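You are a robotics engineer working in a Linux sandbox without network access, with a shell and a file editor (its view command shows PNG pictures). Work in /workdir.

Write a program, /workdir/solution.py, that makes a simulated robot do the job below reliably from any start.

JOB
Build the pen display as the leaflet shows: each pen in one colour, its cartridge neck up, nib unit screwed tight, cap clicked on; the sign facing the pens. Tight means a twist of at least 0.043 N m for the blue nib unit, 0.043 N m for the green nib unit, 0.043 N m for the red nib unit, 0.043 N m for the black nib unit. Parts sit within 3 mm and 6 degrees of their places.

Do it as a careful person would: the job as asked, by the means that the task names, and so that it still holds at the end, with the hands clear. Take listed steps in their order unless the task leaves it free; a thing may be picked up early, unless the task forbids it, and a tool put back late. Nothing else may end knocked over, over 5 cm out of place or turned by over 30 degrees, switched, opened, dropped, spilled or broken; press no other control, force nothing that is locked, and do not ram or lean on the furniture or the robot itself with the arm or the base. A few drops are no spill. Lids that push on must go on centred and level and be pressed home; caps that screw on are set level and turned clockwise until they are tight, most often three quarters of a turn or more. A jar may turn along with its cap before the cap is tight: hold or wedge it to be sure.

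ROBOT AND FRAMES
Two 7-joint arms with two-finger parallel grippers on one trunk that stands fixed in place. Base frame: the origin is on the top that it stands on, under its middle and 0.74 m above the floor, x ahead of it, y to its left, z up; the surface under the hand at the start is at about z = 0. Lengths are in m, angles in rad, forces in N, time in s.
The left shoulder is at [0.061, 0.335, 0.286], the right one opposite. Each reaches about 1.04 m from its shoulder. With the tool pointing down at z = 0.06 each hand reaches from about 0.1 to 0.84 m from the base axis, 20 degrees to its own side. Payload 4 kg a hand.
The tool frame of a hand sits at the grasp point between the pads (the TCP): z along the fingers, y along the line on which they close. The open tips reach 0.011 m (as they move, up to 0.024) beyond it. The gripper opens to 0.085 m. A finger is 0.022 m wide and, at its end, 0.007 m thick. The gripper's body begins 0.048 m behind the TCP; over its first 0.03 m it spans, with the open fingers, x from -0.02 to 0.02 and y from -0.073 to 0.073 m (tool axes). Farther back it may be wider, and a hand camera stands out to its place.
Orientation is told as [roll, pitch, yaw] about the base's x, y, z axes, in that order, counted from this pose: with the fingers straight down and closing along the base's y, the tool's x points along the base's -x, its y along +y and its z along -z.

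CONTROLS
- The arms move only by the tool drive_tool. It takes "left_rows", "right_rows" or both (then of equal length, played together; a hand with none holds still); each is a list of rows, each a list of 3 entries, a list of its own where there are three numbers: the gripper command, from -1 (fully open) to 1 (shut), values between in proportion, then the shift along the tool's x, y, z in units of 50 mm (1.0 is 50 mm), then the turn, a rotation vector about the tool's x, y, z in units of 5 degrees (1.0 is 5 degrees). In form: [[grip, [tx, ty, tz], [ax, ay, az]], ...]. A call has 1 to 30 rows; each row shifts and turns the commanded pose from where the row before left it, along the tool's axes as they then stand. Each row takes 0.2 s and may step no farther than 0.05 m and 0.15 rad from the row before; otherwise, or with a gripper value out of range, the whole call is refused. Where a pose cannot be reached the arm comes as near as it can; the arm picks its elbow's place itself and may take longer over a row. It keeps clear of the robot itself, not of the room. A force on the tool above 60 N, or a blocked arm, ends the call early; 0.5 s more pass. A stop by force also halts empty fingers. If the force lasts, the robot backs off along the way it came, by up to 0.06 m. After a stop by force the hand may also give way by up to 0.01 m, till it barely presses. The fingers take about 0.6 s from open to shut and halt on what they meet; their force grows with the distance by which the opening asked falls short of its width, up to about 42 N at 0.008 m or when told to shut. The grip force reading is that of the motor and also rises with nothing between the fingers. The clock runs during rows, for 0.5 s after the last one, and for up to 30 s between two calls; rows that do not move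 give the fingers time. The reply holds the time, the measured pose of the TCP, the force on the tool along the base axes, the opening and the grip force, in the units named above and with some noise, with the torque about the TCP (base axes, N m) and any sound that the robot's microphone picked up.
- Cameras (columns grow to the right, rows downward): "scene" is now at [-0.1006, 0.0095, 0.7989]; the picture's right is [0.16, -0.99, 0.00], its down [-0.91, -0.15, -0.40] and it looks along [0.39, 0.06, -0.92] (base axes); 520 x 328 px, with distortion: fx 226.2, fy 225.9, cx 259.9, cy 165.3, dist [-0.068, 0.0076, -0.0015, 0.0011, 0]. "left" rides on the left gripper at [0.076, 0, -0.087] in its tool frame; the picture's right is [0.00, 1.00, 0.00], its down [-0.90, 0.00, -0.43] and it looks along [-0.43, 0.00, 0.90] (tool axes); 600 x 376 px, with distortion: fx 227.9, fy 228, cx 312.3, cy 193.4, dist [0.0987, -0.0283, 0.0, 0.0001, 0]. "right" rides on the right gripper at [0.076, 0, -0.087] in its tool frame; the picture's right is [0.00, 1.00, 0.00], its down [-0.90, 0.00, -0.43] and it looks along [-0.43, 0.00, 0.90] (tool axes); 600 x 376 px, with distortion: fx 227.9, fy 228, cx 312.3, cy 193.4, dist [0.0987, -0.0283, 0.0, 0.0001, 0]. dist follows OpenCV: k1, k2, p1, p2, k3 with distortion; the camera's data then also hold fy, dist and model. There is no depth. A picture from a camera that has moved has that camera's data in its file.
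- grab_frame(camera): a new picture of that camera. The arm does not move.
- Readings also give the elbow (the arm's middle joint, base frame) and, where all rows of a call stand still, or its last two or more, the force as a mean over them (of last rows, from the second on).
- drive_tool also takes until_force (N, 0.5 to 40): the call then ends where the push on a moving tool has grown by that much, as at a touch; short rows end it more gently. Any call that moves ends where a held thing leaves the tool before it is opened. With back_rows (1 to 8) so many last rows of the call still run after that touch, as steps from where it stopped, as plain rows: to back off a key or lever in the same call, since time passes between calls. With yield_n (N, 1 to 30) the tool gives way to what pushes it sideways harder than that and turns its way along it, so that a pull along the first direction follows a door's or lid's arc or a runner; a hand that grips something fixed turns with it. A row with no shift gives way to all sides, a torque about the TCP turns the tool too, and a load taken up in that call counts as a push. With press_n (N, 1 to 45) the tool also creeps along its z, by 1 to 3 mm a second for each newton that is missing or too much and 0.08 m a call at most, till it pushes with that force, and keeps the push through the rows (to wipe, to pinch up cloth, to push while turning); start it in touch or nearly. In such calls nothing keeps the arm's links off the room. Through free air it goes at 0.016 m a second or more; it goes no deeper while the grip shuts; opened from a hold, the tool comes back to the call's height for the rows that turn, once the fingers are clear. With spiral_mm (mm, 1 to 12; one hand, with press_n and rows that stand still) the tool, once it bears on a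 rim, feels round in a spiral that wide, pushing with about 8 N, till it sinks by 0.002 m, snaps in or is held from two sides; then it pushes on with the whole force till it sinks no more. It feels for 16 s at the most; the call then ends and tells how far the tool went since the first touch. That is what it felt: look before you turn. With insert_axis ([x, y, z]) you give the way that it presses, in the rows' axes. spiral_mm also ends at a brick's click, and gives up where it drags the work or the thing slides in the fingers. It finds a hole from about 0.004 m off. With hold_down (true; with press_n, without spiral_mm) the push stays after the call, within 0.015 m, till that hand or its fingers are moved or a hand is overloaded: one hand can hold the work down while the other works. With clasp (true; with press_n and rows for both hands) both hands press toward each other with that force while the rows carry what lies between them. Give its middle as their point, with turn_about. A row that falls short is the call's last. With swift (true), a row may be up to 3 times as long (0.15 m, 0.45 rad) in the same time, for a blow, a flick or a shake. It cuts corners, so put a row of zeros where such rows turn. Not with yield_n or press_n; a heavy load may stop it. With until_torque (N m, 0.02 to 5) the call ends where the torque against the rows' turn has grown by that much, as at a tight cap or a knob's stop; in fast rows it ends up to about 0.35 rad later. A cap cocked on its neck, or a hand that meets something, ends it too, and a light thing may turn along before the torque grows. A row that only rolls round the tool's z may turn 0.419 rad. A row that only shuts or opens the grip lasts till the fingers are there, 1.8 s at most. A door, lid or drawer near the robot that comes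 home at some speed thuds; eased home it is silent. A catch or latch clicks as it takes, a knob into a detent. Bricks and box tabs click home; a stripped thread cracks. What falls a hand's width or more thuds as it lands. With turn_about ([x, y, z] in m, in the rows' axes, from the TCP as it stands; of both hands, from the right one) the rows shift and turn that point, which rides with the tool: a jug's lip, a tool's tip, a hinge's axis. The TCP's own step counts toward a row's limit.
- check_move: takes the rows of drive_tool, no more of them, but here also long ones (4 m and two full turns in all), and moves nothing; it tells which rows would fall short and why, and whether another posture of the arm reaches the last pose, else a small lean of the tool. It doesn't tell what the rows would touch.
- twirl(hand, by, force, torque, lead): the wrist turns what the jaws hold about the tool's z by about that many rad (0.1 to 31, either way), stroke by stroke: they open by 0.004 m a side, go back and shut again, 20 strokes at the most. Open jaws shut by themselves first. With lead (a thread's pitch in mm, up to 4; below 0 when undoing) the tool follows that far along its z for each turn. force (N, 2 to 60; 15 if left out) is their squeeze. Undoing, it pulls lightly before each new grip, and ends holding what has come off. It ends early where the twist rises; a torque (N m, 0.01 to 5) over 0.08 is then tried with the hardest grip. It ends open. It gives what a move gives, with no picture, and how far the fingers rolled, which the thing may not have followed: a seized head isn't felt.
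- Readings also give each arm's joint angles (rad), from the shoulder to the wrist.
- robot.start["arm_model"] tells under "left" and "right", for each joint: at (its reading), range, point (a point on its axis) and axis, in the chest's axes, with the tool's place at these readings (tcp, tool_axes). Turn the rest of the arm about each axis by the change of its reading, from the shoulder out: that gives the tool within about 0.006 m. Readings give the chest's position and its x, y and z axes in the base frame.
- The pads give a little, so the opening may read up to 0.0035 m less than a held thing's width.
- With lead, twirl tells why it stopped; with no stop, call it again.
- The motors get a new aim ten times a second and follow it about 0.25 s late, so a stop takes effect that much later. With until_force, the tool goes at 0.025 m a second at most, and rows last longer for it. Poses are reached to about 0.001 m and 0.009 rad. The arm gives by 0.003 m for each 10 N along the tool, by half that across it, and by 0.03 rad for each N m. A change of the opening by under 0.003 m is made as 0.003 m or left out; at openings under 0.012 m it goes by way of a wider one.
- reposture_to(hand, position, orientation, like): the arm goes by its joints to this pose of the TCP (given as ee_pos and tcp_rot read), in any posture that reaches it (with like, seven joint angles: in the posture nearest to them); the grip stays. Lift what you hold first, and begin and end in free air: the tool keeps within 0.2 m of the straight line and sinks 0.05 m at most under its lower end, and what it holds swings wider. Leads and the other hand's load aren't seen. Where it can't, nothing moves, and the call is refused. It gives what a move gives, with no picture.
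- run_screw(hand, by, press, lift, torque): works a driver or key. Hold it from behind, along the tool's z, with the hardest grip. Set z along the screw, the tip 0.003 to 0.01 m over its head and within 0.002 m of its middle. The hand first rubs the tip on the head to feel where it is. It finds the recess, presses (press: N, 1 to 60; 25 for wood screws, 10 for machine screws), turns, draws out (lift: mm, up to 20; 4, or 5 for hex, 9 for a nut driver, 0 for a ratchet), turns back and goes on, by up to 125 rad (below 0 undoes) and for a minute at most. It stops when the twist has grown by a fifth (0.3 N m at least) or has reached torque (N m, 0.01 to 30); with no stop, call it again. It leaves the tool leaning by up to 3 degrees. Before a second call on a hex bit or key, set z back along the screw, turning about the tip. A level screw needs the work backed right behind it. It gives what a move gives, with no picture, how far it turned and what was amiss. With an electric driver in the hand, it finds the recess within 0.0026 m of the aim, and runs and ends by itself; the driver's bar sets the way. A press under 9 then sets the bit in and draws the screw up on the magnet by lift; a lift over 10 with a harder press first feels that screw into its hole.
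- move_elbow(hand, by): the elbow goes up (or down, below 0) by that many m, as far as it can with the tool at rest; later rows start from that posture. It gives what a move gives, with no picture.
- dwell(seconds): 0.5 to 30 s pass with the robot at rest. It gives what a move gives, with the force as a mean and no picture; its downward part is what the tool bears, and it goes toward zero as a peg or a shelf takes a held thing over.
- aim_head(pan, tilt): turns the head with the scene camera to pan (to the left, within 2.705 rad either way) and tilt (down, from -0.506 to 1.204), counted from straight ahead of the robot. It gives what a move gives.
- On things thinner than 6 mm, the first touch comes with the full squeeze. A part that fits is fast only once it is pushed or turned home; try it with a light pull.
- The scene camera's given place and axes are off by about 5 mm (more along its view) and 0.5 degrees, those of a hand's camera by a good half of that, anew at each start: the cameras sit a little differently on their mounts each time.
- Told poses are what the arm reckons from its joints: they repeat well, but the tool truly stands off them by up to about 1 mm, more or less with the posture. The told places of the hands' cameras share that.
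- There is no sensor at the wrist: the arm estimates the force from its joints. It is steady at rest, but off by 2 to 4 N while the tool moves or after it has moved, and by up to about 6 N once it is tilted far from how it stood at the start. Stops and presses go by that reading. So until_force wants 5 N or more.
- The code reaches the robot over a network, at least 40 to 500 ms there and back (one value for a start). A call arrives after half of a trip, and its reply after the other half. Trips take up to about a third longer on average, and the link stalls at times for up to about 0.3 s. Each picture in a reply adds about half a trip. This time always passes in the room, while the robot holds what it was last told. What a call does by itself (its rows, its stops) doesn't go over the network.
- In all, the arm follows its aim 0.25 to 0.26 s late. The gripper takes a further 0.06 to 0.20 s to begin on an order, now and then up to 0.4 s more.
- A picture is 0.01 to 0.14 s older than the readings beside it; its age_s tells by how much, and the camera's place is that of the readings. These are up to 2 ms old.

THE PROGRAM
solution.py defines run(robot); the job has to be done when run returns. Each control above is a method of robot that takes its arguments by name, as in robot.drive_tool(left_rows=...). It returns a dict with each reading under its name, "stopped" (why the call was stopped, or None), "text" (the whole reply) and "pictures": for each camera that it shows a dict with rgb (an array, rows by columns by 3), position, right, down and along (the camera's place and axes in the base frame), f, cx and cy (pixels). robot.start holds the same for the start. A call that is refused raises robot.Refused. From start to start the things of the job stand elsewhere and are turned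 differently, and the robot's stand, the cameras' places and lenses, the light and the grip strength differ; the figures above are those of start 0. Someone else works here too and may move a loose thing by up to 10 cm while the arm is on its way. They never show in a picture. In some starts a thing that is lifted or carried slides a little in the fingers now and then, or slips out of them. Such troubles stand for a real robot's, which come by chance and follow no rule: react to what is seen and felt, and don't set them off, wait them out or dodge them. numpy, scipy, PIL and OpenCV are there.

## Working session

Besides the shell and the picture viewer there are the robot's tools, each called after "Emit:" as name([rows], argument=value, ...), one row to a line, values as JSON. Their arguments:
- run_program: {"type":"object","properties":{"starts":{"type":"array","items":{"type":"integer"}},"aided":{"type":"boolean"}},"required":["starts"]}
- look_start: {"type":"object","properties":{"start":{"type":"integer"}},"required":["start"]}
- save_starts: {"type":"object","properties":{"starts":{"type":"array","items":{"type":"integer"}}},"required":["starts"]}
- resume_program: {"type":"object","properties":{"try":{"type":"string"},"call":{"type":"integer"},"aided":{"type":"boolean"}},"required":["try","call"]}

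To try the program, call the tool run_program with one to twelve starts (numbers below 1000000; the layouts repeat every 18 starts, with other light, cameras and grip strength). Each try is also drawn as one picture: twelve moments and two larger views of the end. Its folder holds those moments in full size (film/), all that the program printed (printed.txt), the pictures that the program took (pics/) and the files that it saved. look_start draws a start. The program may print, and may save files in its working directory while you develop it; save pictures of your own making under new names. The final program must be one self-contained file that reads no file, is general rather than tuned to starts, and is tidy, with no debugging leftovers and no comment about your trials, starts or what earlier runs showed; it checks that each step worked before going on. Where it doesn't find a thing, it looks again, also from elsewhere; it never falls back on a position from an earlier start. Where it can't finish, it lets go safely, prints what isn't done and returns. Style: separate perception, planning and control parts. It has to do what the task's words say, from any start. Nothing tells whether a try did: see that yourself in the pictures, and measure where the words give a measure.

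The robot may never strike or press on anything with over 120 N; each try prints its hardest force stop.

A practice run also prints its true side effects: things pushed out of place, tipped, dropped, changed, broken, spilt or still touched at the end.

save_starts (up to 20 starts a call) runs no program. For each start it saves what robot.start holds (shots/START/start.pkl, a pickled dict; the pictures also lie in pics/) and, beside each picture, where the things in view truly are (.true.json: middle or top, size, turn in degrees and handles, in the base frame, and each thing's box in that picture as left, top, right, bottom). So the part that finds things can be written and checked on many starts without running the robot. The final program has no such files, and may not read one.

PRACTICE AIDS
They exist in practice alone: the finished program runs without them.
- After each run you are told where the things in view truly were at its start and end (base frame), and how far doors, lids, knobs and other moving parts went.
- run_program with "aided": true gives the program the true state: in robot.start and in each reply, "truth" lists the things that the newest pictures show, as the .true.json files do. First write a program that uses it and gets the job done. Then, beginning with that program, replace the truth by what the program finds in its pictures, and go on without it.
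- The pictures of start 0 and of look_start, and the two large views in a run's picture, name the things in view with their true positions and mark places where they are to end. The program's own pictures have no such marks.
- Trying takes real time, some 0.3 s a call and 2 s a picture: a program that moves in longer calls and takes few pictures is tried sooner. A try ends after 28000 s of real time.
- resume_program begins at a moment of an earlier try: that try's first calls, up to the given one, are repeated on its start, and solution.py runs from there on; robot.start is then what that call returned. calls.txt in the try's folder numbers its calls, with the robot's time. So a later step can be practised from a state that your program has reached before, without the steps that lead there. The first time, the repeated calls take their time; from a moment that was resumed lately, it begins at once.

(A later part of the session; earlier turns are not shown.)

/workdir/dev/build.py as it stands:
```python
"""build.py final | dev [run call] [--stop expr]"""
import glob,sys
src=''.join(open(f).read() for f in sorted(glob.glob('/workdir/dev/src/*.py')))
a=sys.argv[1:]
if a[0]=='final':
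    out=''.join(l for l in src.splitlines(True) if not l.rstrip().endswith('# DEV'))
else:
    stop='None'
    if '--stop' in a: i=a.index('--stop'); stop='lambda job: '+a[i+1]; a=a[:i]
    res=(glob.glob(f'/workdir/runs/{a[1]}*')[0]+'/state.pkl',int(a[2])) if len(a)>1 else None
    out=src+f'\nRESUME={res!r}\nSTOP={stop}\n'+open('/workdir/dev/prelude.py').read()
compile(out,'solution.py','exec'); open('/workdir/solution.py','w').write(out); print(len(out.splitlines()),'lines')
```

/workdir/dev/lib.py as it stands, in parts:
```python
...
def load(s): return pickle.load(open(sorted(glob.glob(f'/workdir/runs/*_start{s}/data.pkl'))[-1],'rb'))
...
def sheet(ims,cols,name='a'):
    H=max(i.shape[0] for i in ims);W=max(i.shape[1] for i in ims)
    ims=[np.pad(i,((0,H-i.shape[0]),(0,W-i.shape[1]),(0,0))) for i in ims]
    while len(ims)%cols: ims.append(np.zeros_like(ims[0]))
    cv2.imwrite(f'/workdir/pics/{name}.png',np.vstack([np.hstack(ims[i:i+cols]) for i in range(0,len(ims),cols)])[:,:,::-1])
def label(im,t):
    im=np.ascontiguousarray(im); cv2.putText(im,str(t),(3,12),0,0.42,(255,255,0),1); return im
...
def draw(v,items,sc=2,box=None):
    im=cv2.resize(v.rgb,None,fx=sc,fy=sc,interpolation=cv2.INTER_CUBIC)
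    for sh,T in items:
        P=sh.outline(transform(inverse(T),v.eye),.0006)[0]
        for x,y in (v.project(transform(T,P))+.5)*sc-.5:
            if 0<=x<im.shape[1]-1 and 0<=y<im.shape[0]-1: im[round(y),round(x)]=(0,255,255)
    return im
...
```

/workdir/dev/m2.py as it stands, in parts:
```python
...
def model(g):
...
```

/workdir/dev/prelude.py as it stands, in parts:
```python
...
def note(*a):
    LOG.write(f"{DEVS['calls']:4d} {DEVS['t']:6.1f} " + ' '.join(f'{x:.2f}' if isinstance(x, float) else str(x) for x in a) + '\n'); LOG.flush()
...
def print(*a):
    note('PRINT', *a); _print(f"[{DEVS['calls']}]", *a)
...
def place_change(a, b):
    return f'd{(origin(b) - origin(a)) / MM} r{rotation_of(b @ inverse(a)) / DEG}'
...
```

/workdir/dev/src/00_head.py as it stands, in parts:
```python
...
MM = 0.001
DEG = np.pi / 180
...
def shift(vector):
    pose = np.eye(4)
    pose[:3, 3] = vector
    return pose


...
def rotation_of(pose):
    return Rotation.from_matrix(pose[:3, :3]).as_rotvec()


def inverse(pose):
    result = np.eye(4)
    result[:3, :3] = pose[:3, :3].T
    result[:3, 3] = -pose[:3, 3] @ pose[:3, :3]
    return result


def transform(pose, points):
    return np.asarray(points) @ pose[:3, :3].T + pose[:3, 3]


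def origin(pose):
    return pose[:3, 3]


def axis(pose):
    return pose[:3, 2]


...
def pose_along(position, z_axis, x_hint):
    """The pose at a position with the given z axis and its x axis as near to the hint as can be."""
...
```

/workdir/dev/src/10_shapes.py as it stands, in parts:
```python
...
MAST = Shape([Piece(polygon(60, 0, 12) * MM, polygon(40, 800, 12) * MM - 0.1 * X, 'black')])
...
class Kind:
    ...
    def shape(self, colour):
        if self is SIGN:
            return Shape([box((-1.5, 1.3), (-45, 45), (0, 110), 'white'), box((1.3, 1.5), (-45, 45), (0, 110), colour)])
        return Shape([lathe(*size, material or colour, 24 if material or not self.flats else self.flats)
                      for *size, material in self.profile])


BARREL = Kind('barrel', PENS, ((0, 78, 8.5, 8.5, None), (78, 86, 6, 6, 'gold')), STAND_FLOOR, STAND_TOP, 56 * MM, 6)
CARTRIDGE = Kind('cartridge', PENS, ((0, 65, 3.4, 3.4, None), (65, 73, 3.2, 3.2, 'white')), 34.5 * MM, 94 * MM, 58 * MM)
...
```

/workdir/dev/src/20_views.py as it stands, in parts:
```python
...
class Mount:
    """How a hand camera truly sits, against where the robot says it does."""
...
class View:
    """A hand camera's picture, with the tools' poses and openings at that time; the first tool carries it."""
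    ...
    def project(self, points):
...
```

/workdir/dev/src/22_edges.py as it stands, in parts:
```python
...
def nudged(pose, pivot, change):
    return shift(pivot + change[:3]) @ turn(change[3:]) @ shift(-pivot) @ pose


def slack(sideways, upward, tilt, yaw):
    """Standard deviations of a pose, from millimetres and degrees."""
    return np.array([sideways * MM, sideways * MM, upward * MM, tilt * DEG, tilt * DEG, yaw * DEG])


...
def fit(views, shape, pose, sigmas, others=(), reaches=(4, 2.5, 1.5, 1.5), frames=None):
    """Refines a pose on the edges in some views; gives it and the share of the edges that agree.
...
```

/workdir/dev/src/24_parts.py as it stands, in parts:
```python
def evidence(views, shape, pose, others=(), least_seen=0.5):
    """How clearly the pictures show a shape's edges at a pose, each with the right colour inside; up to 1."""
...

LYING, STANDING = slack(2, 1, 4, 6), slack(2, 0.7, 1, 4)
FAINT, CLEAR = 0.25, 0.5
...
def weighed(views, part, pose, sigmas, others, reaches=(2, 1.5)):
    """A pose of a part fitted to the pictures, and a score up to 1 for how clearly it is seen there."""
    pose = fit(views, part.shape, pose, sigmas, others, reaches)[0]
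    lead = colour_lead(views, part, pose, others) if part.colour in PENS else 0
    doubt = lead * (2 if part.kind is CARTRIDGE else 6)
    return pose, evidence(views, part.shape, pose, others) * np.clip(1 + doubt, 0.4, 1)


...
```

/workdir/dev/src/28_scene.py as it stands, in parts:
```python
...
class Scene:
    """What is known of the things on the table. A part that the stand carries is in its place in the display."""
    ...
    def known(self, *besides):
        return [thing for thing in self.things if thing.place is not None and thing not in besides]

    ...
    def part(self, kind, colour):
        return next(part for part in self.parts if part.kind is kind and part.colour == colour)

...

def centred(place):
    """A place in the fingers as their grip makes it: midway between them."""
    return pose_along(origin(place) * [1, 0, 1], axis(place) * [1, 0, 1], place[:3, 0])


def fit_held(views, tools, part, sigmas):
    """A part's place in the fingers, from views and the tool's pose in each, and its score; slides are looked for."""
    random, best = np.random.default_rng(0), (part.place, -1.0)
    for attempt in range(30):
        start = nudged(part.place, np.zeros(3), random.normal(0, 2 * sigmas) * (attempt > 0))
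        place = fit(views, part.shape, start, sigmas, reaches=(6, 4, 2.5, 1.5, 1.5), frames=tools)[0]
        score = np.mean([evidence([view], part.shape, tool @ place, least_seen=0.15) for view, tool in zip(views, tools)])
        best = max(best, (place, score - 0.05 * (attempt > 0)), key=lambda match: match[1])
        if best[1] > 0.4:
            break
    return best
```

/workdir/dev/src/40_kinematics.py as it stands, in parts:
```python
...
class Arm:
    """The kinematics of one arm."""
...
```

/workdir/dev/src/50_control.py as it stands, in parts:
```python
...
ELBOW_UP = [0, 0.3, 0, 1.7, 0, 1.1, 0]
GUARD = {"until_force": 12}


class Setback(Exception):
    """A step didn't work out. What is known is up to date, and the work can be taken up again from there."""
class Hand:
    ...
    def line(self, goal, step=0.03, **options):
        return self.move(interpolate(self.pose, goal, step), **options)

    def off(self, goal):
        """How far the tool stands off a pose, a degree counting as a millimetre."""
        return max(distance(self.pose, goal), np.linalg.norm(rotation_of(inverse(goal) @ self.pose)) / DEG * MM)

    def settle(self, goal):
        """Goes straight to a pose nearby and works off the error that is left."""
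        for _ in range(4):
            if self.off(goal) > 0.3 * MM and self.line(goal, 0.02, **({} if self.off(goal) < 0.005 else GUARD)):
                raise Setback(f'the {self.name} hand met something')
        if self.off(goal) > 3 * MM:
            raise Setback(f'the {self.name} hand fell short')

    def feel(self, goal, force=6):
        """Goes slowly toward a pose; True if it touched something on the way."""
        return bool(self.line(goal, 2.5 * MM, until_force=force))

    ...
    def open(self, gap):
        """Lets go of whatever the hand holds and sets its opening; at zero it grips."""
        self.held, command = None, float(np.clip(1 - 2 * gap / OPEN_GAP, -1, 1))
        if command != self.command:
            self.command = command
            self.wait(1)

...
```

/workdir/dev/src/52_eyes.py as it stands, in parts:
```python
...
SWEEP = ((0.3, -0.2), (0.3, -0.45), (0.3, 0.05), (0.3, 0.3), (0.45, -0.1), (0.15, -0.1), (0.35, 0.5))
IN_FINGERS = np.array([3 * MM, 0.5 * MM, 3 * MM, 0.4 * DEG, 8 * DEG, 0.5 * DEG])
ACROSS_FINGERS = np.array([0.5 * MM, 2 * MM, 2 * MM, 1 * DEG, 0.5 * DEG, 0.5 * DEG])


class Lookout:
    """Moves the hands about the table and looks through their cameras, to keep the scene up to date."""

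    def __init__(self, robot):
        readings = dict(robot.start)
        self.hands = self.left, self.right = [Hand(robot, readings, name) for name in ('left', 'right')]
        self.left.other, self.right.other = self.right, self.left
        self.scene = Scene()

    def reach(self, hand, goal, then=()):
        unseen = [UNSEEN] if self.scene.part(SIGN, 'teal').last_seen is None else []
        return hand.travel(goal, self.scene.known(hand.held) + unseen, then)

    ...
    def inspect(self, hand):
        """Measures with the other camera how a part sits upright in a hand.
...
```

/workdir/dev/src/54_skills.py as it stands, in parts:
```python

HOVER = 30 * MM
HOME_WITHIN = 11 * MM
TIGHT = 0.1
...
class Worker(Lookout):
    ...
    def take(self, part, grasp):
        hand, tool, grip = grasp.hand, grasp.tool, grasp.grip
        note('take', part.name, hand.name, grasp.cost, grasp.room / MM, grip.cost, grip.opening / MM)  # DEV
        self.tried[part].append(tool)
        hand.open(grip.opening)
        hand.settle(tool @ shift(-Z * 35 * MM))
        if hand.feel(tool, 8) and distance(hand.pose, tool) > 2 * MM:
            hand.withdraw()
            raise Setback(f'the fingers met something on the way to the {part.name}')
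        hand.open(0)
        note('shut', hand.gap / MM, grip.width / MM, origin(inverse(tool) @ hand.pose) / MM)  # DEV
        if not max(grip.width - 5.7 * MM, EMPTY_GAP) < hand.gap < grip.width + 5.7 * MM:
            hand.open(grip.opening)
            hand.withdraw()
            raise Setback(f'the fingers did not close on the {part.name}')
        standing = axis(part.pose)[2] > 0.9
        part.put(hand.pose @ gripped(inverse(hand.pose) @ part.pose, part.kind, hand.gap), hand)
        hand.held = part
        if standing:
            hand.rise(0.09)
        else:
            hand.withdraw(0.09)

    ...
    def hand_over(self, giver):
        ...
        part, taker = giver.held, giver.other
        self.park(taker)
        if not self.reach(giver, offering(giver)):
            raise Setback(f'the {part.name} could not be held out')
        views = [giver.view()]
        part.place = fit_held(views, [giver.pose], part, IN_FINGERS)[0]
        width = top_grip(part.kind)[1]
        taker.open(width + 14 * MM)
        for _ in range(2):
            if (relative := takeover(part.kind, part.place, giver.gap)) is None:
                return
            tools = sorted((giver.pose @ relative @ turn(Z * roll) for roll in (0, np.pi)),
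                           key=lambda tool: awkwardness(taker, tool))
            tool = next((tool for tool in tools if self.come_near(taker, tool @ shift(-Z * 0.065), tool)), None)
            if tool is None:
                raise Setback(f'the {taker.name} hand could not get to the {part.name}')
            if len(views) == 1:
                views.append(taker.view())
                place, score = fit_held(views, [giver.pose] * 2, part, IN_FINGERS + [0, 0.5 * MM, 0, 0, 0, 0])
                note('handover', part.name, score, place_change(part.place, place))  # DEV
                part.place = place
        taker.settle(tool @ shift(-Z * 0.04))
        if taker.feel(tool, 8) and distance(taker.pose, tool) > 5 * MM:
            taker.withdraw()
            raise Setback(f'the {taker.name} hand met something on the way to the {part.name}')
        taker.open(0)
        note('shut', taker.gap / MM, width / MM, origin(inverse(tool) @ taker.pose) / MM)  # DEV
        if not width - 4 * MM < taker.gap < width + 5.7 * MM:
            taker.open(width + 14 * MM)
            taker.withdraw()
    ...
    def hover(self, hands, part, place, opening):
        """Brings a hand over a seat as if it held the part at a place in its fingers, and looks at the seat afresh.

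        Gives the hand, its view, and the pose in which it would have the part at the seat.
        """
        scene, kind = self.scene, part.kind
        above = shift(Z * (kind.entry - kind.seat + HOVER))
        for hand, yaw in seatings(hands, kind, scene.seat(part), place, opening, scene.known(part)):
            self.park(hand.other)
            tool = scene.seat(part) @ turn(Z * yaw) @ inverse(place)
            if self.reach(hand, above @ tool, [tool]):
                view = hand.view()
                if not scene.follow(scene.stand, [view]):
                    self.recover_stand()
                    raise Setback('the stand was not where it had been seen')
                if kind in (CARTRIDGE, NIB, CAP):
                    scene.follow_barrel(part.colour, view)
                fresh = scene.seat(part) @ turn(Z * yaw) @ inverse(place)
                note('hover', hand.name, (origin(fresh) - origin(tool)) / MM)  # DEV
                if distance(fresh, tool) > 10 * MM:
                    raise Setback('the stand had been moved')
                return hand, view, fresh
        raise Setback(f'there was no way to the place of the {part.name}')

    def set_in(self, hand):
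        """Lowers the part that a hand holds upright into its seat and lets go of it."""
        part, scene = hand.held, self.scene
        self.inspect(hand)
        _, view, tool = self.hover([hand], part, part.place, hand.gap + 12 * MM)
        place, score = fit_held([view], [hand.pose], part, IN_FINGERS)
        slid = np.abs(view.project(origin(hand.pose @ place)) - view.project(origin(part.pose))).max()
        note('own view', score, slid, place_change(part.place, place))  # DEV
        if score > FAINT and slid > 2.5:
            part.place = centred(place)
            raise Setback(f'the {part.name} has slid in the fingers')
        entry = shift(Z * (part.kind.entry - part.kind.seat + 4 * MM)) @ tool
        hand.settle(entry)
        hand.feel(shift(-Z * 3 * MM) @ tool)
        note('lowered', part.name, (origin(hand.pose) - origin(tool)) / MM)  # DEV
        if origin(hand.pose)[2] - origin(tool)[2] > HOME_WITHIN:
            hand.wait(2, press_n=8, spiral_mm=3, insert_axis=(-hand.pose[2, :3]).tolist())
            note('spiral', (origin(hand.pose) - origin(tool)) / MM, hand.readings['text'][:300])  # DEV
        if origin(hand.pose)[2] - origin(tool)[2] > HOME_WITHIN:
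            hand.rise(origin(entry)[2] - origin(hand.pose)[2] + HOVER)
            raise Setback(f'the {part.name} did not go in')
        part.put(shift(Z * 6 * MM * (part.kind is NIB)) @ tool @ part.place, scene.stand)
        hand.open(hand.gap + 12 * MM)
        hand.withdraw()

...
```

Emit:
run_program(starts=[0], aided=true)

```text
start 0: the program ran to its end; ended at 448 s after 226 calls; force stops 0; side effects: none; picture: runs/013_start0/film.png
truly, at the start (base frame, m): pen stand middle [0.296, -0.034, 0.015], turned -153.0 degrees; blue pen barrel middle [0.335, 0.205, 0.049], turned -90.0 degrees; blue ink cartridge middle [0.283, 0.255, 0.043], turned -90.0 degrees; green pen barrel middle [0.335, 0.305, 0.049], turned -90.0 degrees; green ink cartridge middle [0.283, 0.155, 0.043], turned -90.0 degrees; red pen barrel middle [0.335, 0.155, 0.049], turned -90.0 degrees; red ink cartridge middle [0.283, 0.305, 0.043], turned -90.0 degrees; black pen barrel middle [0.335, 0.255, 0.049], turned -90.0 degrees; black ink cartridge middle [0.283, 0.205, 0.043], turned -90.0 degrees; purple ink bottle middle [0.358, -0.313, 0.041], turned 37.0 degrees; orange ink bottle middle [0.402, -0.251, 0.041], turned -132.0 degrees; pen sign middle [0.393, 0.23, 0.061], turned -90.0 degrees; blue nib unit middle [0.219, -0.221, 0.006], turned -37.0 degrees; blue pen cap middle [0.326, -0.129, 0.009], turned 128.0 degrees; green nib unit middle [0.246, -0.311, 0.014], turned -150.0 degrees; green pen cap middle [0.304, -0.332, 0.021], turned 115.0 degrees
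truly, at the end (base frame, m): pen stand middle [0.296, -0.034, 0.015], turned -153.0 degrees; blue pen barrel middle [0.335, 0.205, 0.049], turned -90.0 degrees; blue ink cartridge middle [0.283, 0.255, 0.043], turned -90.0 degrees; green pen barrel middle [0.335, 0.305, 0.049], turned -90.0 degrees; green ink cartridge middle [0.283, 0.155, 0.043], turned -90.0 degrees; red pen barrel middle [0.335, 0.155, 0.049], turned -90.0 degrees; black pen barrel middle [0.219, 0.028, 0.009], turned -179.0 degrees; black ink cartridge middle [0.283, 0.205, 0.043], turned -90.0 degrees; purple ink bottle middle [0.358, -0.313, 0.041], turned 37.0 degrees; orange ink bottle middle [0.402, -0.251, 0.041], turned -132.0 degrees; pen sign middle [0.393, 0.23, 0.061], turned -90.0 degrees; blue nib unit middle [0.219, -0.221, 0.006], turned -37.0 degrees; blue pen cap middle [0.326, -0.129, 0.009], turned 128.0 degrees; green nib unit middle [0.246, -0.311, 0.014], turned -150.0 degrees; green pen cap middle [0.304, -0.332, 0.021], turned 115.0 degrees; red nib unit middle [0.395, -0.401, 0.018], turned 149.0 degrees
[124] Setback: the black barrel has slid in the fingers.
[135] Setback: the black barrel has slid in the fingers.
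[146] Setback: the black barrel has slid in the fingers.
[158] Setback: the black barrel has slid in the fingers.
[170] Setback: the black barrel has slid in the fingers.
[182] Setback: the black barrel has slid in the fingers.
[187] Setback: the black barrel was not made out in the fingers.
[192] Setback: the black barrel was not made out in the fingers.
[197] Setback: the black barrel was not made out in the fingers.
[202] Setback: the black barrel was not made out in the fingers.
[207] Setback: the black barrel was not made out in the fingers.
[212] Setback: the black barrel was not made out in the fingers.
[217] Setback: the black barrel was not made out in the fingers.
[226] Not done: blue barrel, green barrel, red barrel, black barrel, blue cartridge, green cartridge, red cartridge, black cartridge, blue nib unit, green nib unit, red nib unit, black nib unit, blue cap, green cap, red cap, black cap, purple ink bottle, orange ink bottle, teal sign.
```

```bash
cd /workdir; cut -c1-200 runs/013_start0/log.txt | head -90; tail -2 runs/013_start0/log.txt; ls runs/013_start0/pics | head -8
```

```text
   4   10.7   ! right move_elbow  ['right hand out of reach, approached as far as the arm can: row 1']
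  24   47.8   ! right move_elbow  ['right hand out of reach, approached as far as the arm can: row 1']
  34   64.4   ! right move_elbow  ['right hand out of reach, approached as far as the arm can: row 1']
  54   99.2 calibrate 4 4 0.46 [0.62 2.41 5.34]
  60  120.6   ! left move_elbow  ['left hand out of reach, approached as far as the arm can: row 1']
  64  126.7   ! left move_elbow  ['left hand out of reach, approached as far as the arm can: row 1']
  69  131.1 calibrate 4 4 0.21 [ 0.23  1.49 -0.75]
  71  141.4   ! left move_elbow  ['left hand out of reach, approached as far as the arm can: row 1']
  79  157.3   ! left move_elbow  ['left hand out of reach, approached as far as the arm can: row 1']
  81  158.3 follow rack 0.83 [-0.75  0.1   0.3 ]
  81  158.3 found teal sign 0.51 at [392.85 228.3   61.02] tilt 3 err [-0.15 -1.7   0.02] tt 0
  81  158.3 found blue barrel 0.2742633 at [334.19 204.77  50.02] tilt 1 err [-0.81 -0.23  1.02] tt 0
  81  158.3 found blue cartridge 0.5472683 at [280.59 256.08  42.68] tilt 2 err [-2.41  1.08 -0.32] tt 0
  81  158.3 found green barrel 0.6495419 at [333.73 306.08  49.11] tilt 1 err [-1.27  1.08  0.11] tt 0
  81  158.3 found green cartridge 0.55590117 at [281.35 155.9   43.05] tilt 1 err [-1.65  0.9   0.05] tt 0
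  81  158.3 found red barrel 0.602562 at [334.31 155.79  49.08] tilt 0 err [-0.69  0.79  0.08] tt 0
  81  158.3 found red cartridge 0.62019247 at [281.39 305.69  42.83] tilt 1 err [-1.61  0.69 -0.17] tt 0
  81  158.3 found black barrel 0.39617988 at [334.08 256.35  49.44] tilt 1 err [-0.92  1.35  0.44] tt 0
  81  158.3 found black cartridge 0.652569 at [281.82 205.5   43.  ] tilt 0 err [-1.18  0.5  -0.  ] tt 0
  90  176.9   ! right move_elbow  ['right hand out of reach, approached as far as the arm can: row 1']
 101  193.1 follow stand 0.93 [ 2.08 -1.4   0.41]
 101  193.1 follow peg board 0.62 [ 0.29 -0.47 -0.36]
 101  193.1 follow tray 0.57 [ 2.42 -0.13 -0.7 ]
 101  193.1 found purple ink bottle 0.66 at [ 357.68 -313.58   40.83] tilt 1 err [-0.32 -0.58 -0.17] tt 0
 101  193.1 found orange ink bottle 0.65 at [ 401.56 -251.34   40.63] tilt 1 err [-0.44 -0.34 -0.37] tt 0
 101  193.1 found blue nib unit 0.46971253 at [ 218.06 -220.29    6.85] tilt 99 err [-0.94  0.71  0.85] tt 99
 101  193.1 found blue cap 0.7172713 at [ 325.33 -128.46    9.39] tilt 91 err [-0.67  0.54  0.39] tt 90
 101  193.1 found green nib unit 0.6290749 at [ 246.19 -311.24   11.63] tilt 80 err [ 0.19 -0.24 -2.37] tt 78
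 101  193.1 found green cap 0.52304125 at [ 303.5  -331.84   20.98] tilt 90 err [-0.5   0.16 -0.02] tt 90
 101  193.1 found red nib unit 0.62042457 at [ 394.67 -402.04   18.63] tilt 100 err [-0.33 -1.04  0.63] tt 99
 101  193.1 found red cap 0.63491935 at [ 265.99 -392.29   21.14] tilt 91 err [-0.01 -0.29  0.14] tt 91
 101  193.1 found black nib unit 0.57842064 at [ 284.34 -184.33    6.85] tilt 102 err [-0.66 -0.33  0.85] tt 99
 101  193.1 found black cap 0.55227494 at [ 483.06 -137.19    8.83] tilt 91
 101  193.1 == black barrel 1
 106  222.8 follow rack 1.00 [-0.    0.29  0.22]
 106  222.8 confirm black barrel 0.31762728 True at [334.67 256.67  49.35] tilt 2 err [-0.33  1.67  0.35] tt 0
 106  222.8 take black barrel left 0.02 4.00 0.00 31.00
 112  232.4 shut 17.30 17.00 [-1.17  0.42  0.21]
 113  234.0 == black barrel 2
 117  241.3 inspect black barrel 0.82 d[-3.32  0.06  0.2 ] r[ 0.05 -2.55  0.02]
 120  245.6 inspect2 0.79 d[ 0.   -0.21  0.  ] r[ 0.35 -0.    0.02] d[ 0.2   0.04 -0.09] r[0.05 0.33 0.02]
 124  252.4 follow stand 1.00 [-2.15  1.64  0.4 ]
 124  252.4 hover left [-1.32  0.02  0.63]
 124  252.4 own view 0.63 2.91 d[ 0.76 -0.07  4.13] r[-0.12  3.41  0.06]
 124  252.4 PRINT Setback: the black barrel has slid in the fingers.
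 124  252.4 == black barrel 3
 128  260.6 inspect black barrel 0.81 d[-0.94 -0.12 -3.68] r[ 0.08 -3.84  0.02]
 131  264.7 inspect2 0.80 d[ 0.   -0.23  0.  ] r[0.3  0.   0.01] d[ 0.23 -0.06 -0.07] r[0.07 0.27 0.02]
 135  271.4 follow stand 1.00 [0.06 0.14 0.13]
 135  271.4 hover left [ 0.04  0.06 -0.29]
 135  271.4 own view 0.65 3.13 d[ 0.77 -0.39  4.56] r[0.02 3.8  0.03]
 135  271.4 PRINT Setback: the black barrel has slid in the fingers.
 135  271.4 == black barrel 4
 139  279.0 inspect black barrel 0.59 d[-1.54  0.01  1.52] r[ 0.01 -3.98  0.  ]
 142  283.2 inspect2 0.75 d[ 0.   -0.52  0.  ] r[ 0.48 -0.    0.03] d[ 0.47 -0.    2.42] r[0.01 0.47 0.03]
 146  290.3 follow stand 1.00 [0.02 0.26 0.13]
 146  290.3 hover left [ 0.    0.34 -0.01]
 146  290.3 own view 0.48 3.96 d[-2.72 -0.39 -2.13] r[ 0.21 -4.13 -0.03]
 146  290.3 PRINT Setback: the black barrel has slid in the fingers.
 146  290.3 == black barrel 5
 148  297.1   ! left move_elbow  ['left hand out of reach, approached as far as the arm can: row 1']
 151  301.3 inspect black barrel 0.57 d[2.34 0.1  1.89] r[-0.05  3.59 -0.02]
 154  305.6 inspect2 0.74 d[ 0.   -0.14  0.  ] r[ 0.41 -0.    0.03] d[0.13 0.08 2.36] r[-0.05  0.45 -0.01]
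 158  312.4 follow stand 1.00 [-0.25 -0.2   0.41]
 158  312.4 hover left [-0.16 -0.11  0.36]
 158  312.4 own view 0.54 3.41 d[ 0.9  -0.75  5.46] r[ 0.48  3.16 -0.08]
 158  312.4 PRINT Setback: the black barrel has slid in the fingers.
 158  312.4 == black barrel 6
 160  319.9   ! left move_elbow  ['left hand out of reach, approached as far as the arm can: row 1']
 163  324.2 inspect black barrel 0.53 d[-1.48  0.21  3.29] r[-0.04 -3.65 -0.01]
 166  328.4 inspect2 0.37 d[ 0.   -0.04  0.  ] r[0.09 0.   0.  ] d[-0.05  0.06  1.16] r[0.05 0.05 0.02]
 170  335.5 follow stand 1.00 [0.27 0.26 0.21]
 170  335.5 hover left [ 0.15  0.19 -0.29]
 170  335.5 own view 0.42 4.55 d[ 3.16 -0.75  3.11] r[ 0.56  4.56 -0.14]
 170  335.5 PRINT Setback: the black barrel has slid in the fingers.
 170  335.5 == black barrel 7
 172  342.1   ! left move_elbow  ['left hand out of reach, approached as far as the arm can: row 1']
 175  346.6 inspect black barrel 0.46 d[-3.52  0.03  2.68] r[ 0.04 -4.53 -0.  ]
 178  350.7 inspect2 0.31 d[ 0.   -0.53  0.  ] r[ 0.4  -0.    0.02] d[0.38 0.11 1.93] r[0.01 0.33 0.  ]
 182  358.8 follow stand 1.00 [-0.22 -0.01  0.07]
 182  358.8 hover left [-0.2   0.06 -0.12]
 182  358.8 own view 0.47 34.56 d[-26.6    0.37 -17.84] r[ -0.6  -10.87  -0.32]
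 182  358.8 PRINT Setback: the black barrel has slid in the fingers.
 182  358.8 == black barrel 8
 184  366.4   ! left move_elbow  ['left hand out of reach, approached as far as the arm can: row 1']
 187  371.3 inspect black barrel 0.14 d[33.63  0.76 10.29] r[ 0.06 17.12  0.39]
 187  371.3 PRINT Setback: the black barrel was not made out in the fingers.
 187  371.3 == black barrel 9
 192  380.0 inspect black barrel 0.19 d[36.06 -0.23  3.84] r[ 0.79 19.54  1.2 ]
 192  380.0 PRINT Setback: the black barrel was not made out in the fingers.
 226  448.2 PRINT Not done: blue barrel, green barrel, red barrel, black barrel, blue cartridge, green cartridge, red cartridge, black cartridge, blue nib unit, green nib unit, red nib unit, black nib unit, blue cap, green cap, red cap, black cap, purple ink bottle, orange ink bottle, teal sign.
 226  448.2 real 500.72 cpu 48.15
000_left.json
000_left.png
000_right.json
000_right.png
000_scene.json
000_scene.png
010_left.json
010_left.png
```

```bash
cd /workdir; cat > dev/rv.py <<'E'
"""run viewer helpers"""
exec(open('/workdir/dev/lib.py').read())
class H:
    def __init__(s,name,pose,gap,joints,model):
        s.name,s.pose,s.gap,s.joints=name,pose,gap,joints; s.side=1 if name=='left' else -1; s.held=None
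        s.arm=Arm(model['arm_model'][name],np.array(model['chest position'])); s.home=pose_along([.33,s.side*.3,.36],-Z,X)
class Run:
    def __init__(s,name):
        s.dir=glob.glob(f'/workdir/runs/{name}*')[0]; s.st=pickle.load(open(s.dir+'/state.pkl','rb')); s.V={v[0]:v for v in s.st['views']}
    def scene(s,call,state=None):
        _,cam,pic,hands,snap=s.V[call]; snap=state or snap
        sc=Scene(); hs={n:H(n,*v,s.st['model']) for n,v in hands.items()}; by={t.name:t for t in sc.things}; by.update(hs)
        for n,(place,carrier,seen) in snap['things'].items(): by[n].place,by[n].carrier,by[n].last_seen=place,by.get(carrier),seen
        for n,h in hs.items(): h.held=by.get(snap['hands'][n][3]); h.other=hs['left' if n=='right' else 'right']
        sc.hands=hs; sc.by=by; sc.truth=snap['truth']; return sc
    def view(s,call):
        _,cam,pic,hands,snap=s.V[call]
        f=glob.glob(f'{s.dir}/pics/*{call:03d}_{cam}.png') or glob.glob(f'{s.dir}/pics/*{call-min(s.st["states"]):03d}_{cam}.png')
        rgb=cv2.imread(f[0])[:,:,::-1].copy(); m=Mount(); m.correction,m.calibrated=s.st['views'][-1][4]['hands'][cam][:2]
        o='left' if cam=='right' else 'right'
        v=View({**pic,'rgb':rgb},m,[hands[cam][:2],hands[o][:2]]); v.rgb=rgb; v.cam=cam; v.call=call; return v
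    def show(s,call,at=None,size=60,sc=5,items=None,after=False):
        v=s.view(call); S=s.scene(call,s.st['states'][min(k for k in s.st['states'] if k>=call)] if after else None)
        if items is None: items=[(t.shape,t.pose) for t in S.known() if t.shape is not MAST and (t.centre-v.eye)@axis(v.pose)>0.05]
        im=draw(v,items,sc)
        if at is not None:
            P=S.by[at].centre if isinstance(at,str) and S.by[at].place is not None else S.by[at].last_seen if isinstance(at,str) else at
            x,y=np.clip(v.project(P),size,[600-size,376-size]).astype(int); im=im[(y-size)*sc:(y+size)*sc,(x-size)*sc:(x+size)*sc]
        return label(im,f'{call} {v.cam}')
if __name__=='__main__' and len(sys.argv)>2 and sys.argv[0].endswith('rv.py'):
    r=Run(sys.argv[1]); at=None if sys.argv[2]=='-' else sys.argv[2]; calls=[int(a) for a in sys.argv[3:]]
    calls=[min(r.V,key=lambda k:(abs(k-c),k)) for c in calls]
    sheet([r.show(c,at,sc=4,size=55) if at else r.show(c,sc=1 if len(calls)>4 else 2 if len(calls)<3 else 1) for c in calls],4 if at else 3 if len(calls)>2 else 1)
E
python dev/rv.py 013 "black barrel" 106 117 120 124 128 135 163 170
```

```text
Traceback (most recent call last):
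  File "/workdir/dev/rv.py", line 33, in <module>
    sheet([r.show(c,at,sc=4,size=55) if at else r.show(c,sc=1 if len(calls)>4 else 2 if len(calls)<3 else 1) for c in calls],4 if at else 3 if len(calls)>2 else 1)
           ~~~~~~^^^^^^^^^^^^^^^^^^^
  File "/workdir/dev/rv.py", line 23, in show
    v=s.view(call); S=s.scene(call,s.st['states'][min(k for k in s.st['states'] if k>=call)] if after else None)
  File "/workdir/dev/rv.py", line 19, in view
    rgb=cv2.imread(f[0])[:,:,::-1].copy(); m=Mount(); m.correction,m.calibrated=s.st['views'][-1][4]['hands'][cam][:2]
                   ~^^^
IndexError: list index out of range
```

View /workdir/pics/a.png

```text
The path /workdir/pics/a.png does not exist. Please provide a valid path.
```

```bash
cd /workdir; ls runs/013_start0/pics/*.png | xargs -n1 basename | tr '\n' ' '; grep grab runs/013_start0/calls.txt | awk '{print $1}' | tr '\n' ' '; python -c "
import pickle; print([v[0] for v in pickle.load(open('runs/013_start0/state.pkl','rb'))['views']])"; sed -n 1,30p runs/013_start0/calls.txt | tr '\n' ';'
```

```text
000_left.png 000_right.png 000_scene.png 010_left.png 014_left.png 018_left.png 021_left.png 025_left.png 033_right.png 036_right.png 040_right.png 045_right.png 049_right.png 053_right.png 057_right.png 061_right.png 065_right.png 068_right.png 073_left.png 078_left.png 083_left.png 086_left.png 091_left.png 096_left.png 101_left.png 106_right.png 109_right.png 114_right.png 117_right.png 121_right.png 124_right.png 130_left.png 143_right.png 146_right.png 150_left.png 155_right.png 158_right.png 163_left.png 167_right.png 170_right.png 175_left.png 180_right.png 184_right.png 188_left.png 194_right.png 197_right.png 201_left.png 207_right.png 210_right.png 214_left.png 220_right.png 225_right.png 231_right.png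 236_right.png 242_right.png 247_right.png 252_right.png 8 11 14 17 20 26 29 32 36 39 42 45 48 51 54 58 62 66 69 73 77 81 85 88 92 95 98 101 106 117 120 124 128 131 135 139 142 146 151 154 158 163 166 170 175 178 182 187 192 197 202 207 212 217 [8, 11, 14, 17, 20, 26, 29, 32, 36, 39, 42, 45, 48, 51, 54, 58, 62, 66, 69, 73, 77, 81, 85, 88, 92, 95, 98, 101, 106, 117, 120, 124, 128, 131, 135, 139, 142, 146, 151, 154, 158, 163, 166, 170, 175, 178, 182, 187, 192, 197, 202, 207, 212, 217]
1 1.0 s drive_tool;2 1.9 s drive_tool;3 9.1 s drive_tool;4 10.7 s move_elbow;5 17.3 s drive_tool;6 19.5 s drive_tool;7 20.5 s dwell;8 20.6 s grab_frame;9 23.6 s drive_tool;10 24.7 s dwell;11 24.8 s grab_frame;12 27.8 s drive_tool;13 28.9 s dwell;14 28.9 s grab_frame;15 32.0 s drive_tool;16 33.0 s dwell;17 33.1 s grab_frame;18 35.3 s drive_tool;19 36.4 s dwell;20 36.4 s grab_frame;21 43.1 s drive_tool;22 44.0 s drive_tool;23 46.5 s drive_tool;24 47.8 s move_elbow;25 48.9 s dwell;26 48.9 s grab_frame;27 52.0 s drive_tool;28 53.0 s dwell;29 53.1 s grab_frame;30 58.5 s drive_tool;
```

```bash
cd /workdir; python - <<'E'
p='dev/rv.py'; s=open(p).read()
a=s.index("        f=glob.glob(f'{s.dir}/pics/*{call"); b=s.index("        rgb=cv2.imread")
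s=s[:a]+"""        F=sorted(glob.glob(s.dir+'/pics/*.png'),key=lambda f:int(os.path.basename(f).split('_')[0])); n0=os.path.basename(F[0]).split('_')[0]
        F=[f for f in F if not os.path.basename(f).startswith('000_')][-len(s.V):]; f=[F[sorted(s.V).index(call)]]; assert cam in f[0]
"""+s[b:]
open(p,'w').write(s)
E
python dev/rv.py 013 "black barrel" 106 117 120 124 128 135 163 170
```

```text
(no output)
```

View /workdir/pics/a.png

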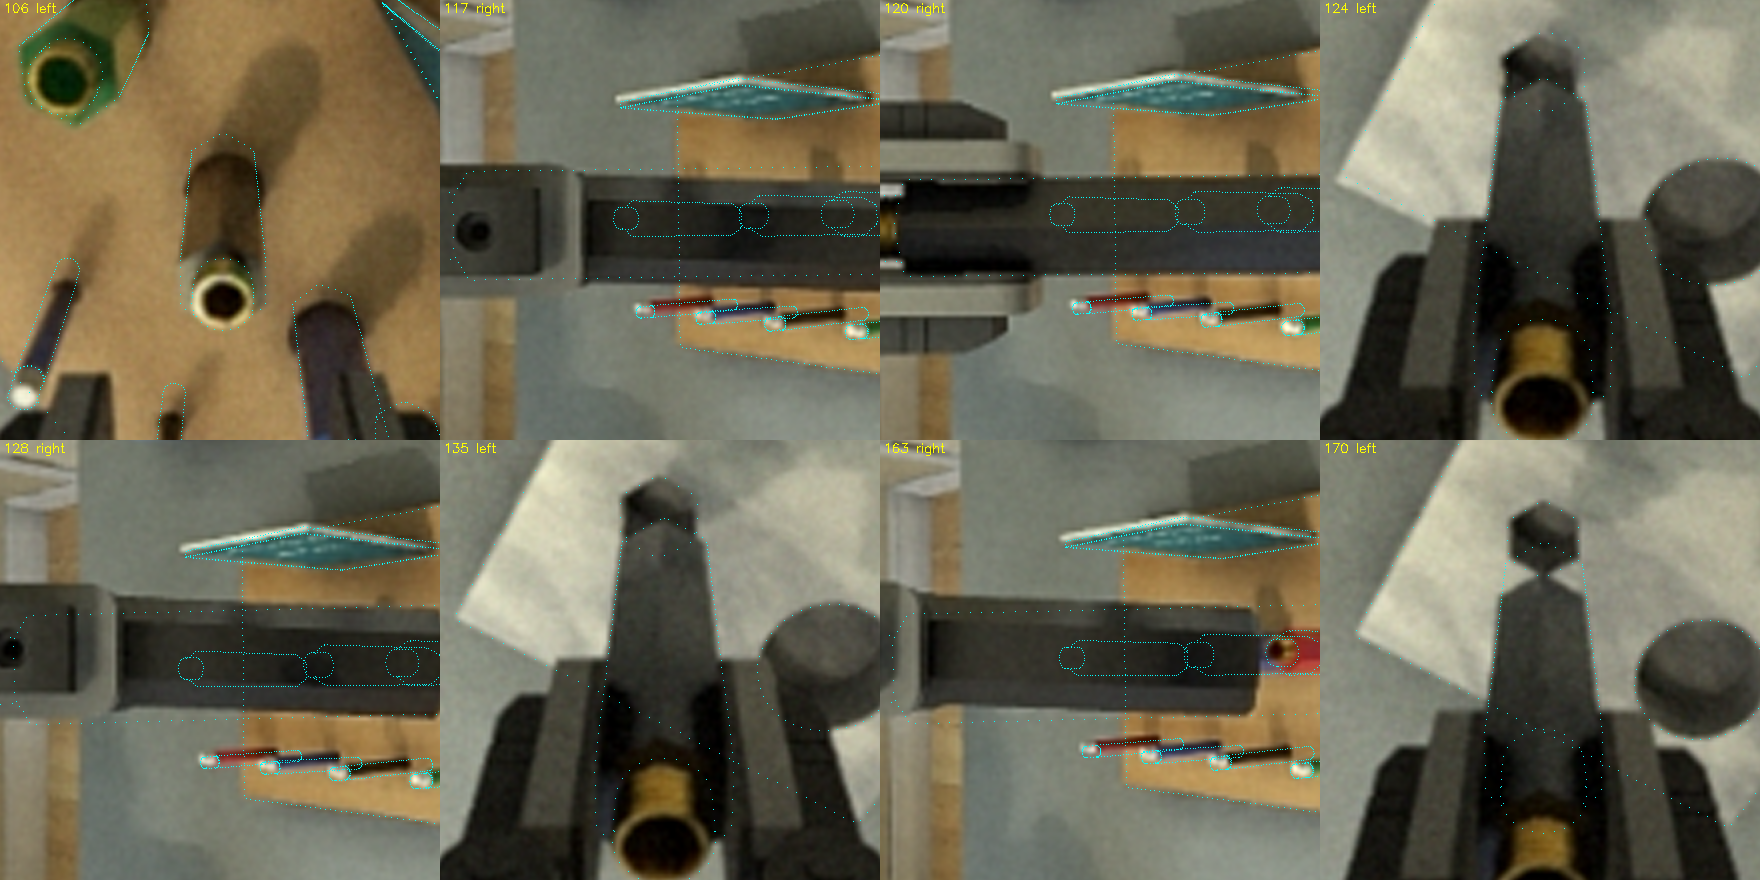

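```bash
cd /workdir; python - <<'E'
def sub(p,a,b):
    p='/workdir/dev/src/'+p; s=open(p).read(); assert s.count(a)==1,(p,a,s.count(a)); open(p,'w').write(s.replace(a,b))
open('/workdir/dev/ed.py','w').write('''def sub(p,a,b):
    p='/workdir/dev/src/'+p; s=open(p).read(); assert s.count(a)==1,(p,a,s.count(a)); open(p,'w').write(s.replace(a,b))
def between(p,a,b,new):
    p='/workdir/dev/src/'+p; s=open(p).read(); assert s.count(a)==1,(p,a,s.count(a)); i=s.index(a); j=s.index(b,i+1) if b else len(s); open(p,'w').write(s[:i]+new+s[j:])
''')
exec(open('/workdir/dev/ed.py').read())
sub('24_parts.py','''    doubt = lead * (2 if part.kind is CARTRIDGE else 6)
    return pose, evidence(views, part.shape, pose, others) * np.clip(1 + doubt, 0.4, 1)''','''    doubt = lead * (2 if part.kind in (BARREL, CARTRIDGE) else 5)
    return pose, float(evidence(views, part.shape, pose, others) * np.clip(1 + doubt, 0.4, 1))''')
sub('24_parts.py','slack(2, 0.7, 1, 4)','slack(2, 0.7, 0.3, 4)')
between('28_scene.py','def fit_held',None,'''def fit_held(views, tools, part, sigmas):
    """A part's place in the fingers, from views and the tool's pose in each, and its score; slides are looked for."""
    random, best = np.random.default_rng(0), (part.place, -1.0)
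    starts = [part.place @ shift(Z * slide * MM) for slide in (0, -5, 5, -10, 10)]
    starts += [nudged(part.place, np.zeros(3), random.normal(0, 2 * sigmas)) for _ in range(40)]
    for attempt, start in enumerate(starts):
        if attempt >= 5 and best[1] > 0.4:
            break
        place = fit(views, part.shape, start, sigmas, reaches=(6, 4, 2.5, 1.5, 1.5), frames=tools)[0]
        score = np.mean([evidence([view], part.shape, tool @ place, least_seen=0.15) for view, tool in zip(views, tools)])
        best = max(best, (place, float(score) - 0.02 * (attempt > 0)), key=lambda match: match[1])
    return best
''')
between('50_control.py','    def settle(self','    def feel(','''    def settle(self, goal, way=-Z):
        """Comes up to a pose nearby in ever shorter moves the same way, which keeps the joints' friction the same."""
        for back in (22 * MM, 11 * MM, 4 * MM, 0):
            if self.line(shift(-way * back) @ goal, 0.02):
                raise Setback(f'the {self.name} hand met something')
            note('   settle', (origin(self.pose) - origin(goal) + way * back) / MM, rotation_of(self.pose @ inverse(goal)) / DEG)  # DEV
        if self.off(goal) > 3 * MM:
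            raise Setback(f'the {self.name} hand fell short')

''')
sub('50_control.py','\nGUARD = {"until_force": 12}','')
sub('54_skills.py','hand.settle(tool @ shift(-Z * 35 * MM))','hand.settle(tool @ shift(-Z * 35 * MM), axis(tool))')
sub('54_skills.py','taker.settle(tool @ shift(-Z * 0.04))','taker.settle(tool @ shift(-Z * 38 * MM), axis(tool))')
sub('54_skills.py','''            if self.reach(hand, above @ tool, [tool]):
''','''            if any(self.reach(hand, above @ tool @ shift(Y * aside), [tool]) for aside in (ASIDE, -ASIDE, 0)):
''')
sub('54_skills.py','HOVER = 30 * MM\n','HOVER, ASIDE = 30 * MM, 22 * MM\n')
between('54_skills.py','''        self.inspect(hand)
''','        entry = shift','''        for _ in range(2):
            self.inspect(hand)
            _, view, tool = self.hover([hand], part, part.place, hand.gap + 12 * MM)
            if not has_slid(part, view):
                break
''')
s=open('/workdir/dev/src/28_scene.py').read()
s+='''

def has_slid(part, view):
    """Whether a hand's own camera shows the lower end of what it holds elsewhere than it is thought to be."""
    tool = part.carrier.pose
    place, score = fit_held([view], [tool], part, IN_FINGERS * [1, 1, 0.2, 1, 1, 1])
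    rim = np.array([part.shape.high[0] * X, part.shape.high[1] * Y, -part.shape.high[0] * X, -part.shape.high[1] * Y])
    moved = (view.project(transform(tool @ place, rim)) - view.project(transform(part.pose, rim))).mean(0)
    note('own view', score, moved, place_change(part.place, place))  # DEV
    return score < FAINT or np.linalg.norm(moved) > 2
'''
s=s.replace('''def centred(place):''','''IN_FINGERS = np.array([3 * MM, 0.5 * MM, 3 * MM, 0.4 * DEG, 8 * DEG, 0.5 * DEG])
ACROSS_FINGERS = np.array([0.5 * MM, 2 * MM, 2 * MM, 1 * DEG, 0.5 * DEG, 0.5 * DEG])


def centred(place):''')
open('/workdir/dev/src/28_scene.py','w').write(s)
between('52_eyes.py','IN_FINGERS = ','\n\nclass Lookout','')
E
python dev/build.py dev 013 101 --stop "len(job.fastened)>=6"
```

```text
2167 lines
```

Emit:
resume_program(try="013_start0", call=101, aided=true)

```text
start 0: the program ran to its end; ended at 572 s after 246 calls; force stops 0; side effects: none; picture: runs/014_start0/film.png
truly, at the start (base frame, m): pen stand middle [0.296, -0.034, 0.015], turned -153.0 degrees; blue pen barrel middle [0.335, 0.205, 0.049], turned -90.0 degrees; blue ink cartridge middle [0.283, 0.255, 0.043], turned -90.0 degrees; green pen barrel middle [0.335, 0.305, 0.049], turned -90.0 degrees; green ink cartridge middle [0.283, 0.155, 0.043], turned -90.0 degrees; red pen barrel middle [0.335, 0.155, 0.049], turned -90.0 degrees; red ink cartridge middle [0.283, 0.305, 0.043], turned -90.0 degrees; black pen barrel middle [0.335, 0.255, 0.049], turned -90.0 degrees; black ink cartridge middle [0.283, 0.205, 0.043], turned -90.0 degrees; purple ink bottle middle [0.358, -0.313, 0.041], turned 37.0 degrees; orange ink bottle middle [0.402, -0.251, 0.041], turned -132.0 degrees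; pen sign middle [0.393, 0.23, 0.061], turned -90.0 degrees; blue nib unit middle [0.219, -0.221, 0.006], turned -37.0 degrees; blue pen cap middle [0.326, -0.129, 0.009], turned 128.0 degrees; green nib unit middle [0.246, -0.311, 0.014], turned -150.0 degrees; green pen cap middle [0.304, -0.332, 0.021], turned 115.0 degrees
truly, at the end (base frame, m): pen stand middle [0.296, -0.034, 0.015], turned -153.0 degrees; blue pen barrel middle [0.347, 0.025, 0.051], turned -93.0 degrees; blue ink cartridge middle [0.283, 0.255, 0.043], turned -90.0 degrees; green pen barrel middle [0.305, 0.003, 0.051], turned -33.0 degrees; green ink cartridge middle [0.305, 0.003, 0.071], turned -94.0 degrees; red pen barrel middle [0.261, -0.018, 0.051], turned -93.0 degrees; black pen barrel middle [0.219, -0.04, 0.051], turned -93.0 degrees; black ink cartridge middle [0.219, -0.039, 0.071], turned -96.0 degrees; purple ink bottle middle [0.358, -0.313, 0.041], turned 37.0 degrees; orange ink bottle middle [0.402, -0.251, 0.041], turned -132.0 degrees; pen sign middle [0.393, 0.23, 0.061], turned -90.0 degrees; blue nib unit middle [0.219, -0.221, 0.006], turned -37.0 degrees; blue pen cap middle [0.326, -0.129, 0.009], turned 128.0 degrees; green nib unit middle [0.246, -0.311, 0.014], turned -150.0 degrees; green pen cap middle [0.304, -0.332, 0.021], turned 115.0 degrees; red nib unit middle [0.395, -0.401, 0.018], turned 149.0 degrees
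[106] Setback: the blue barrel was not where it had been seen.
```

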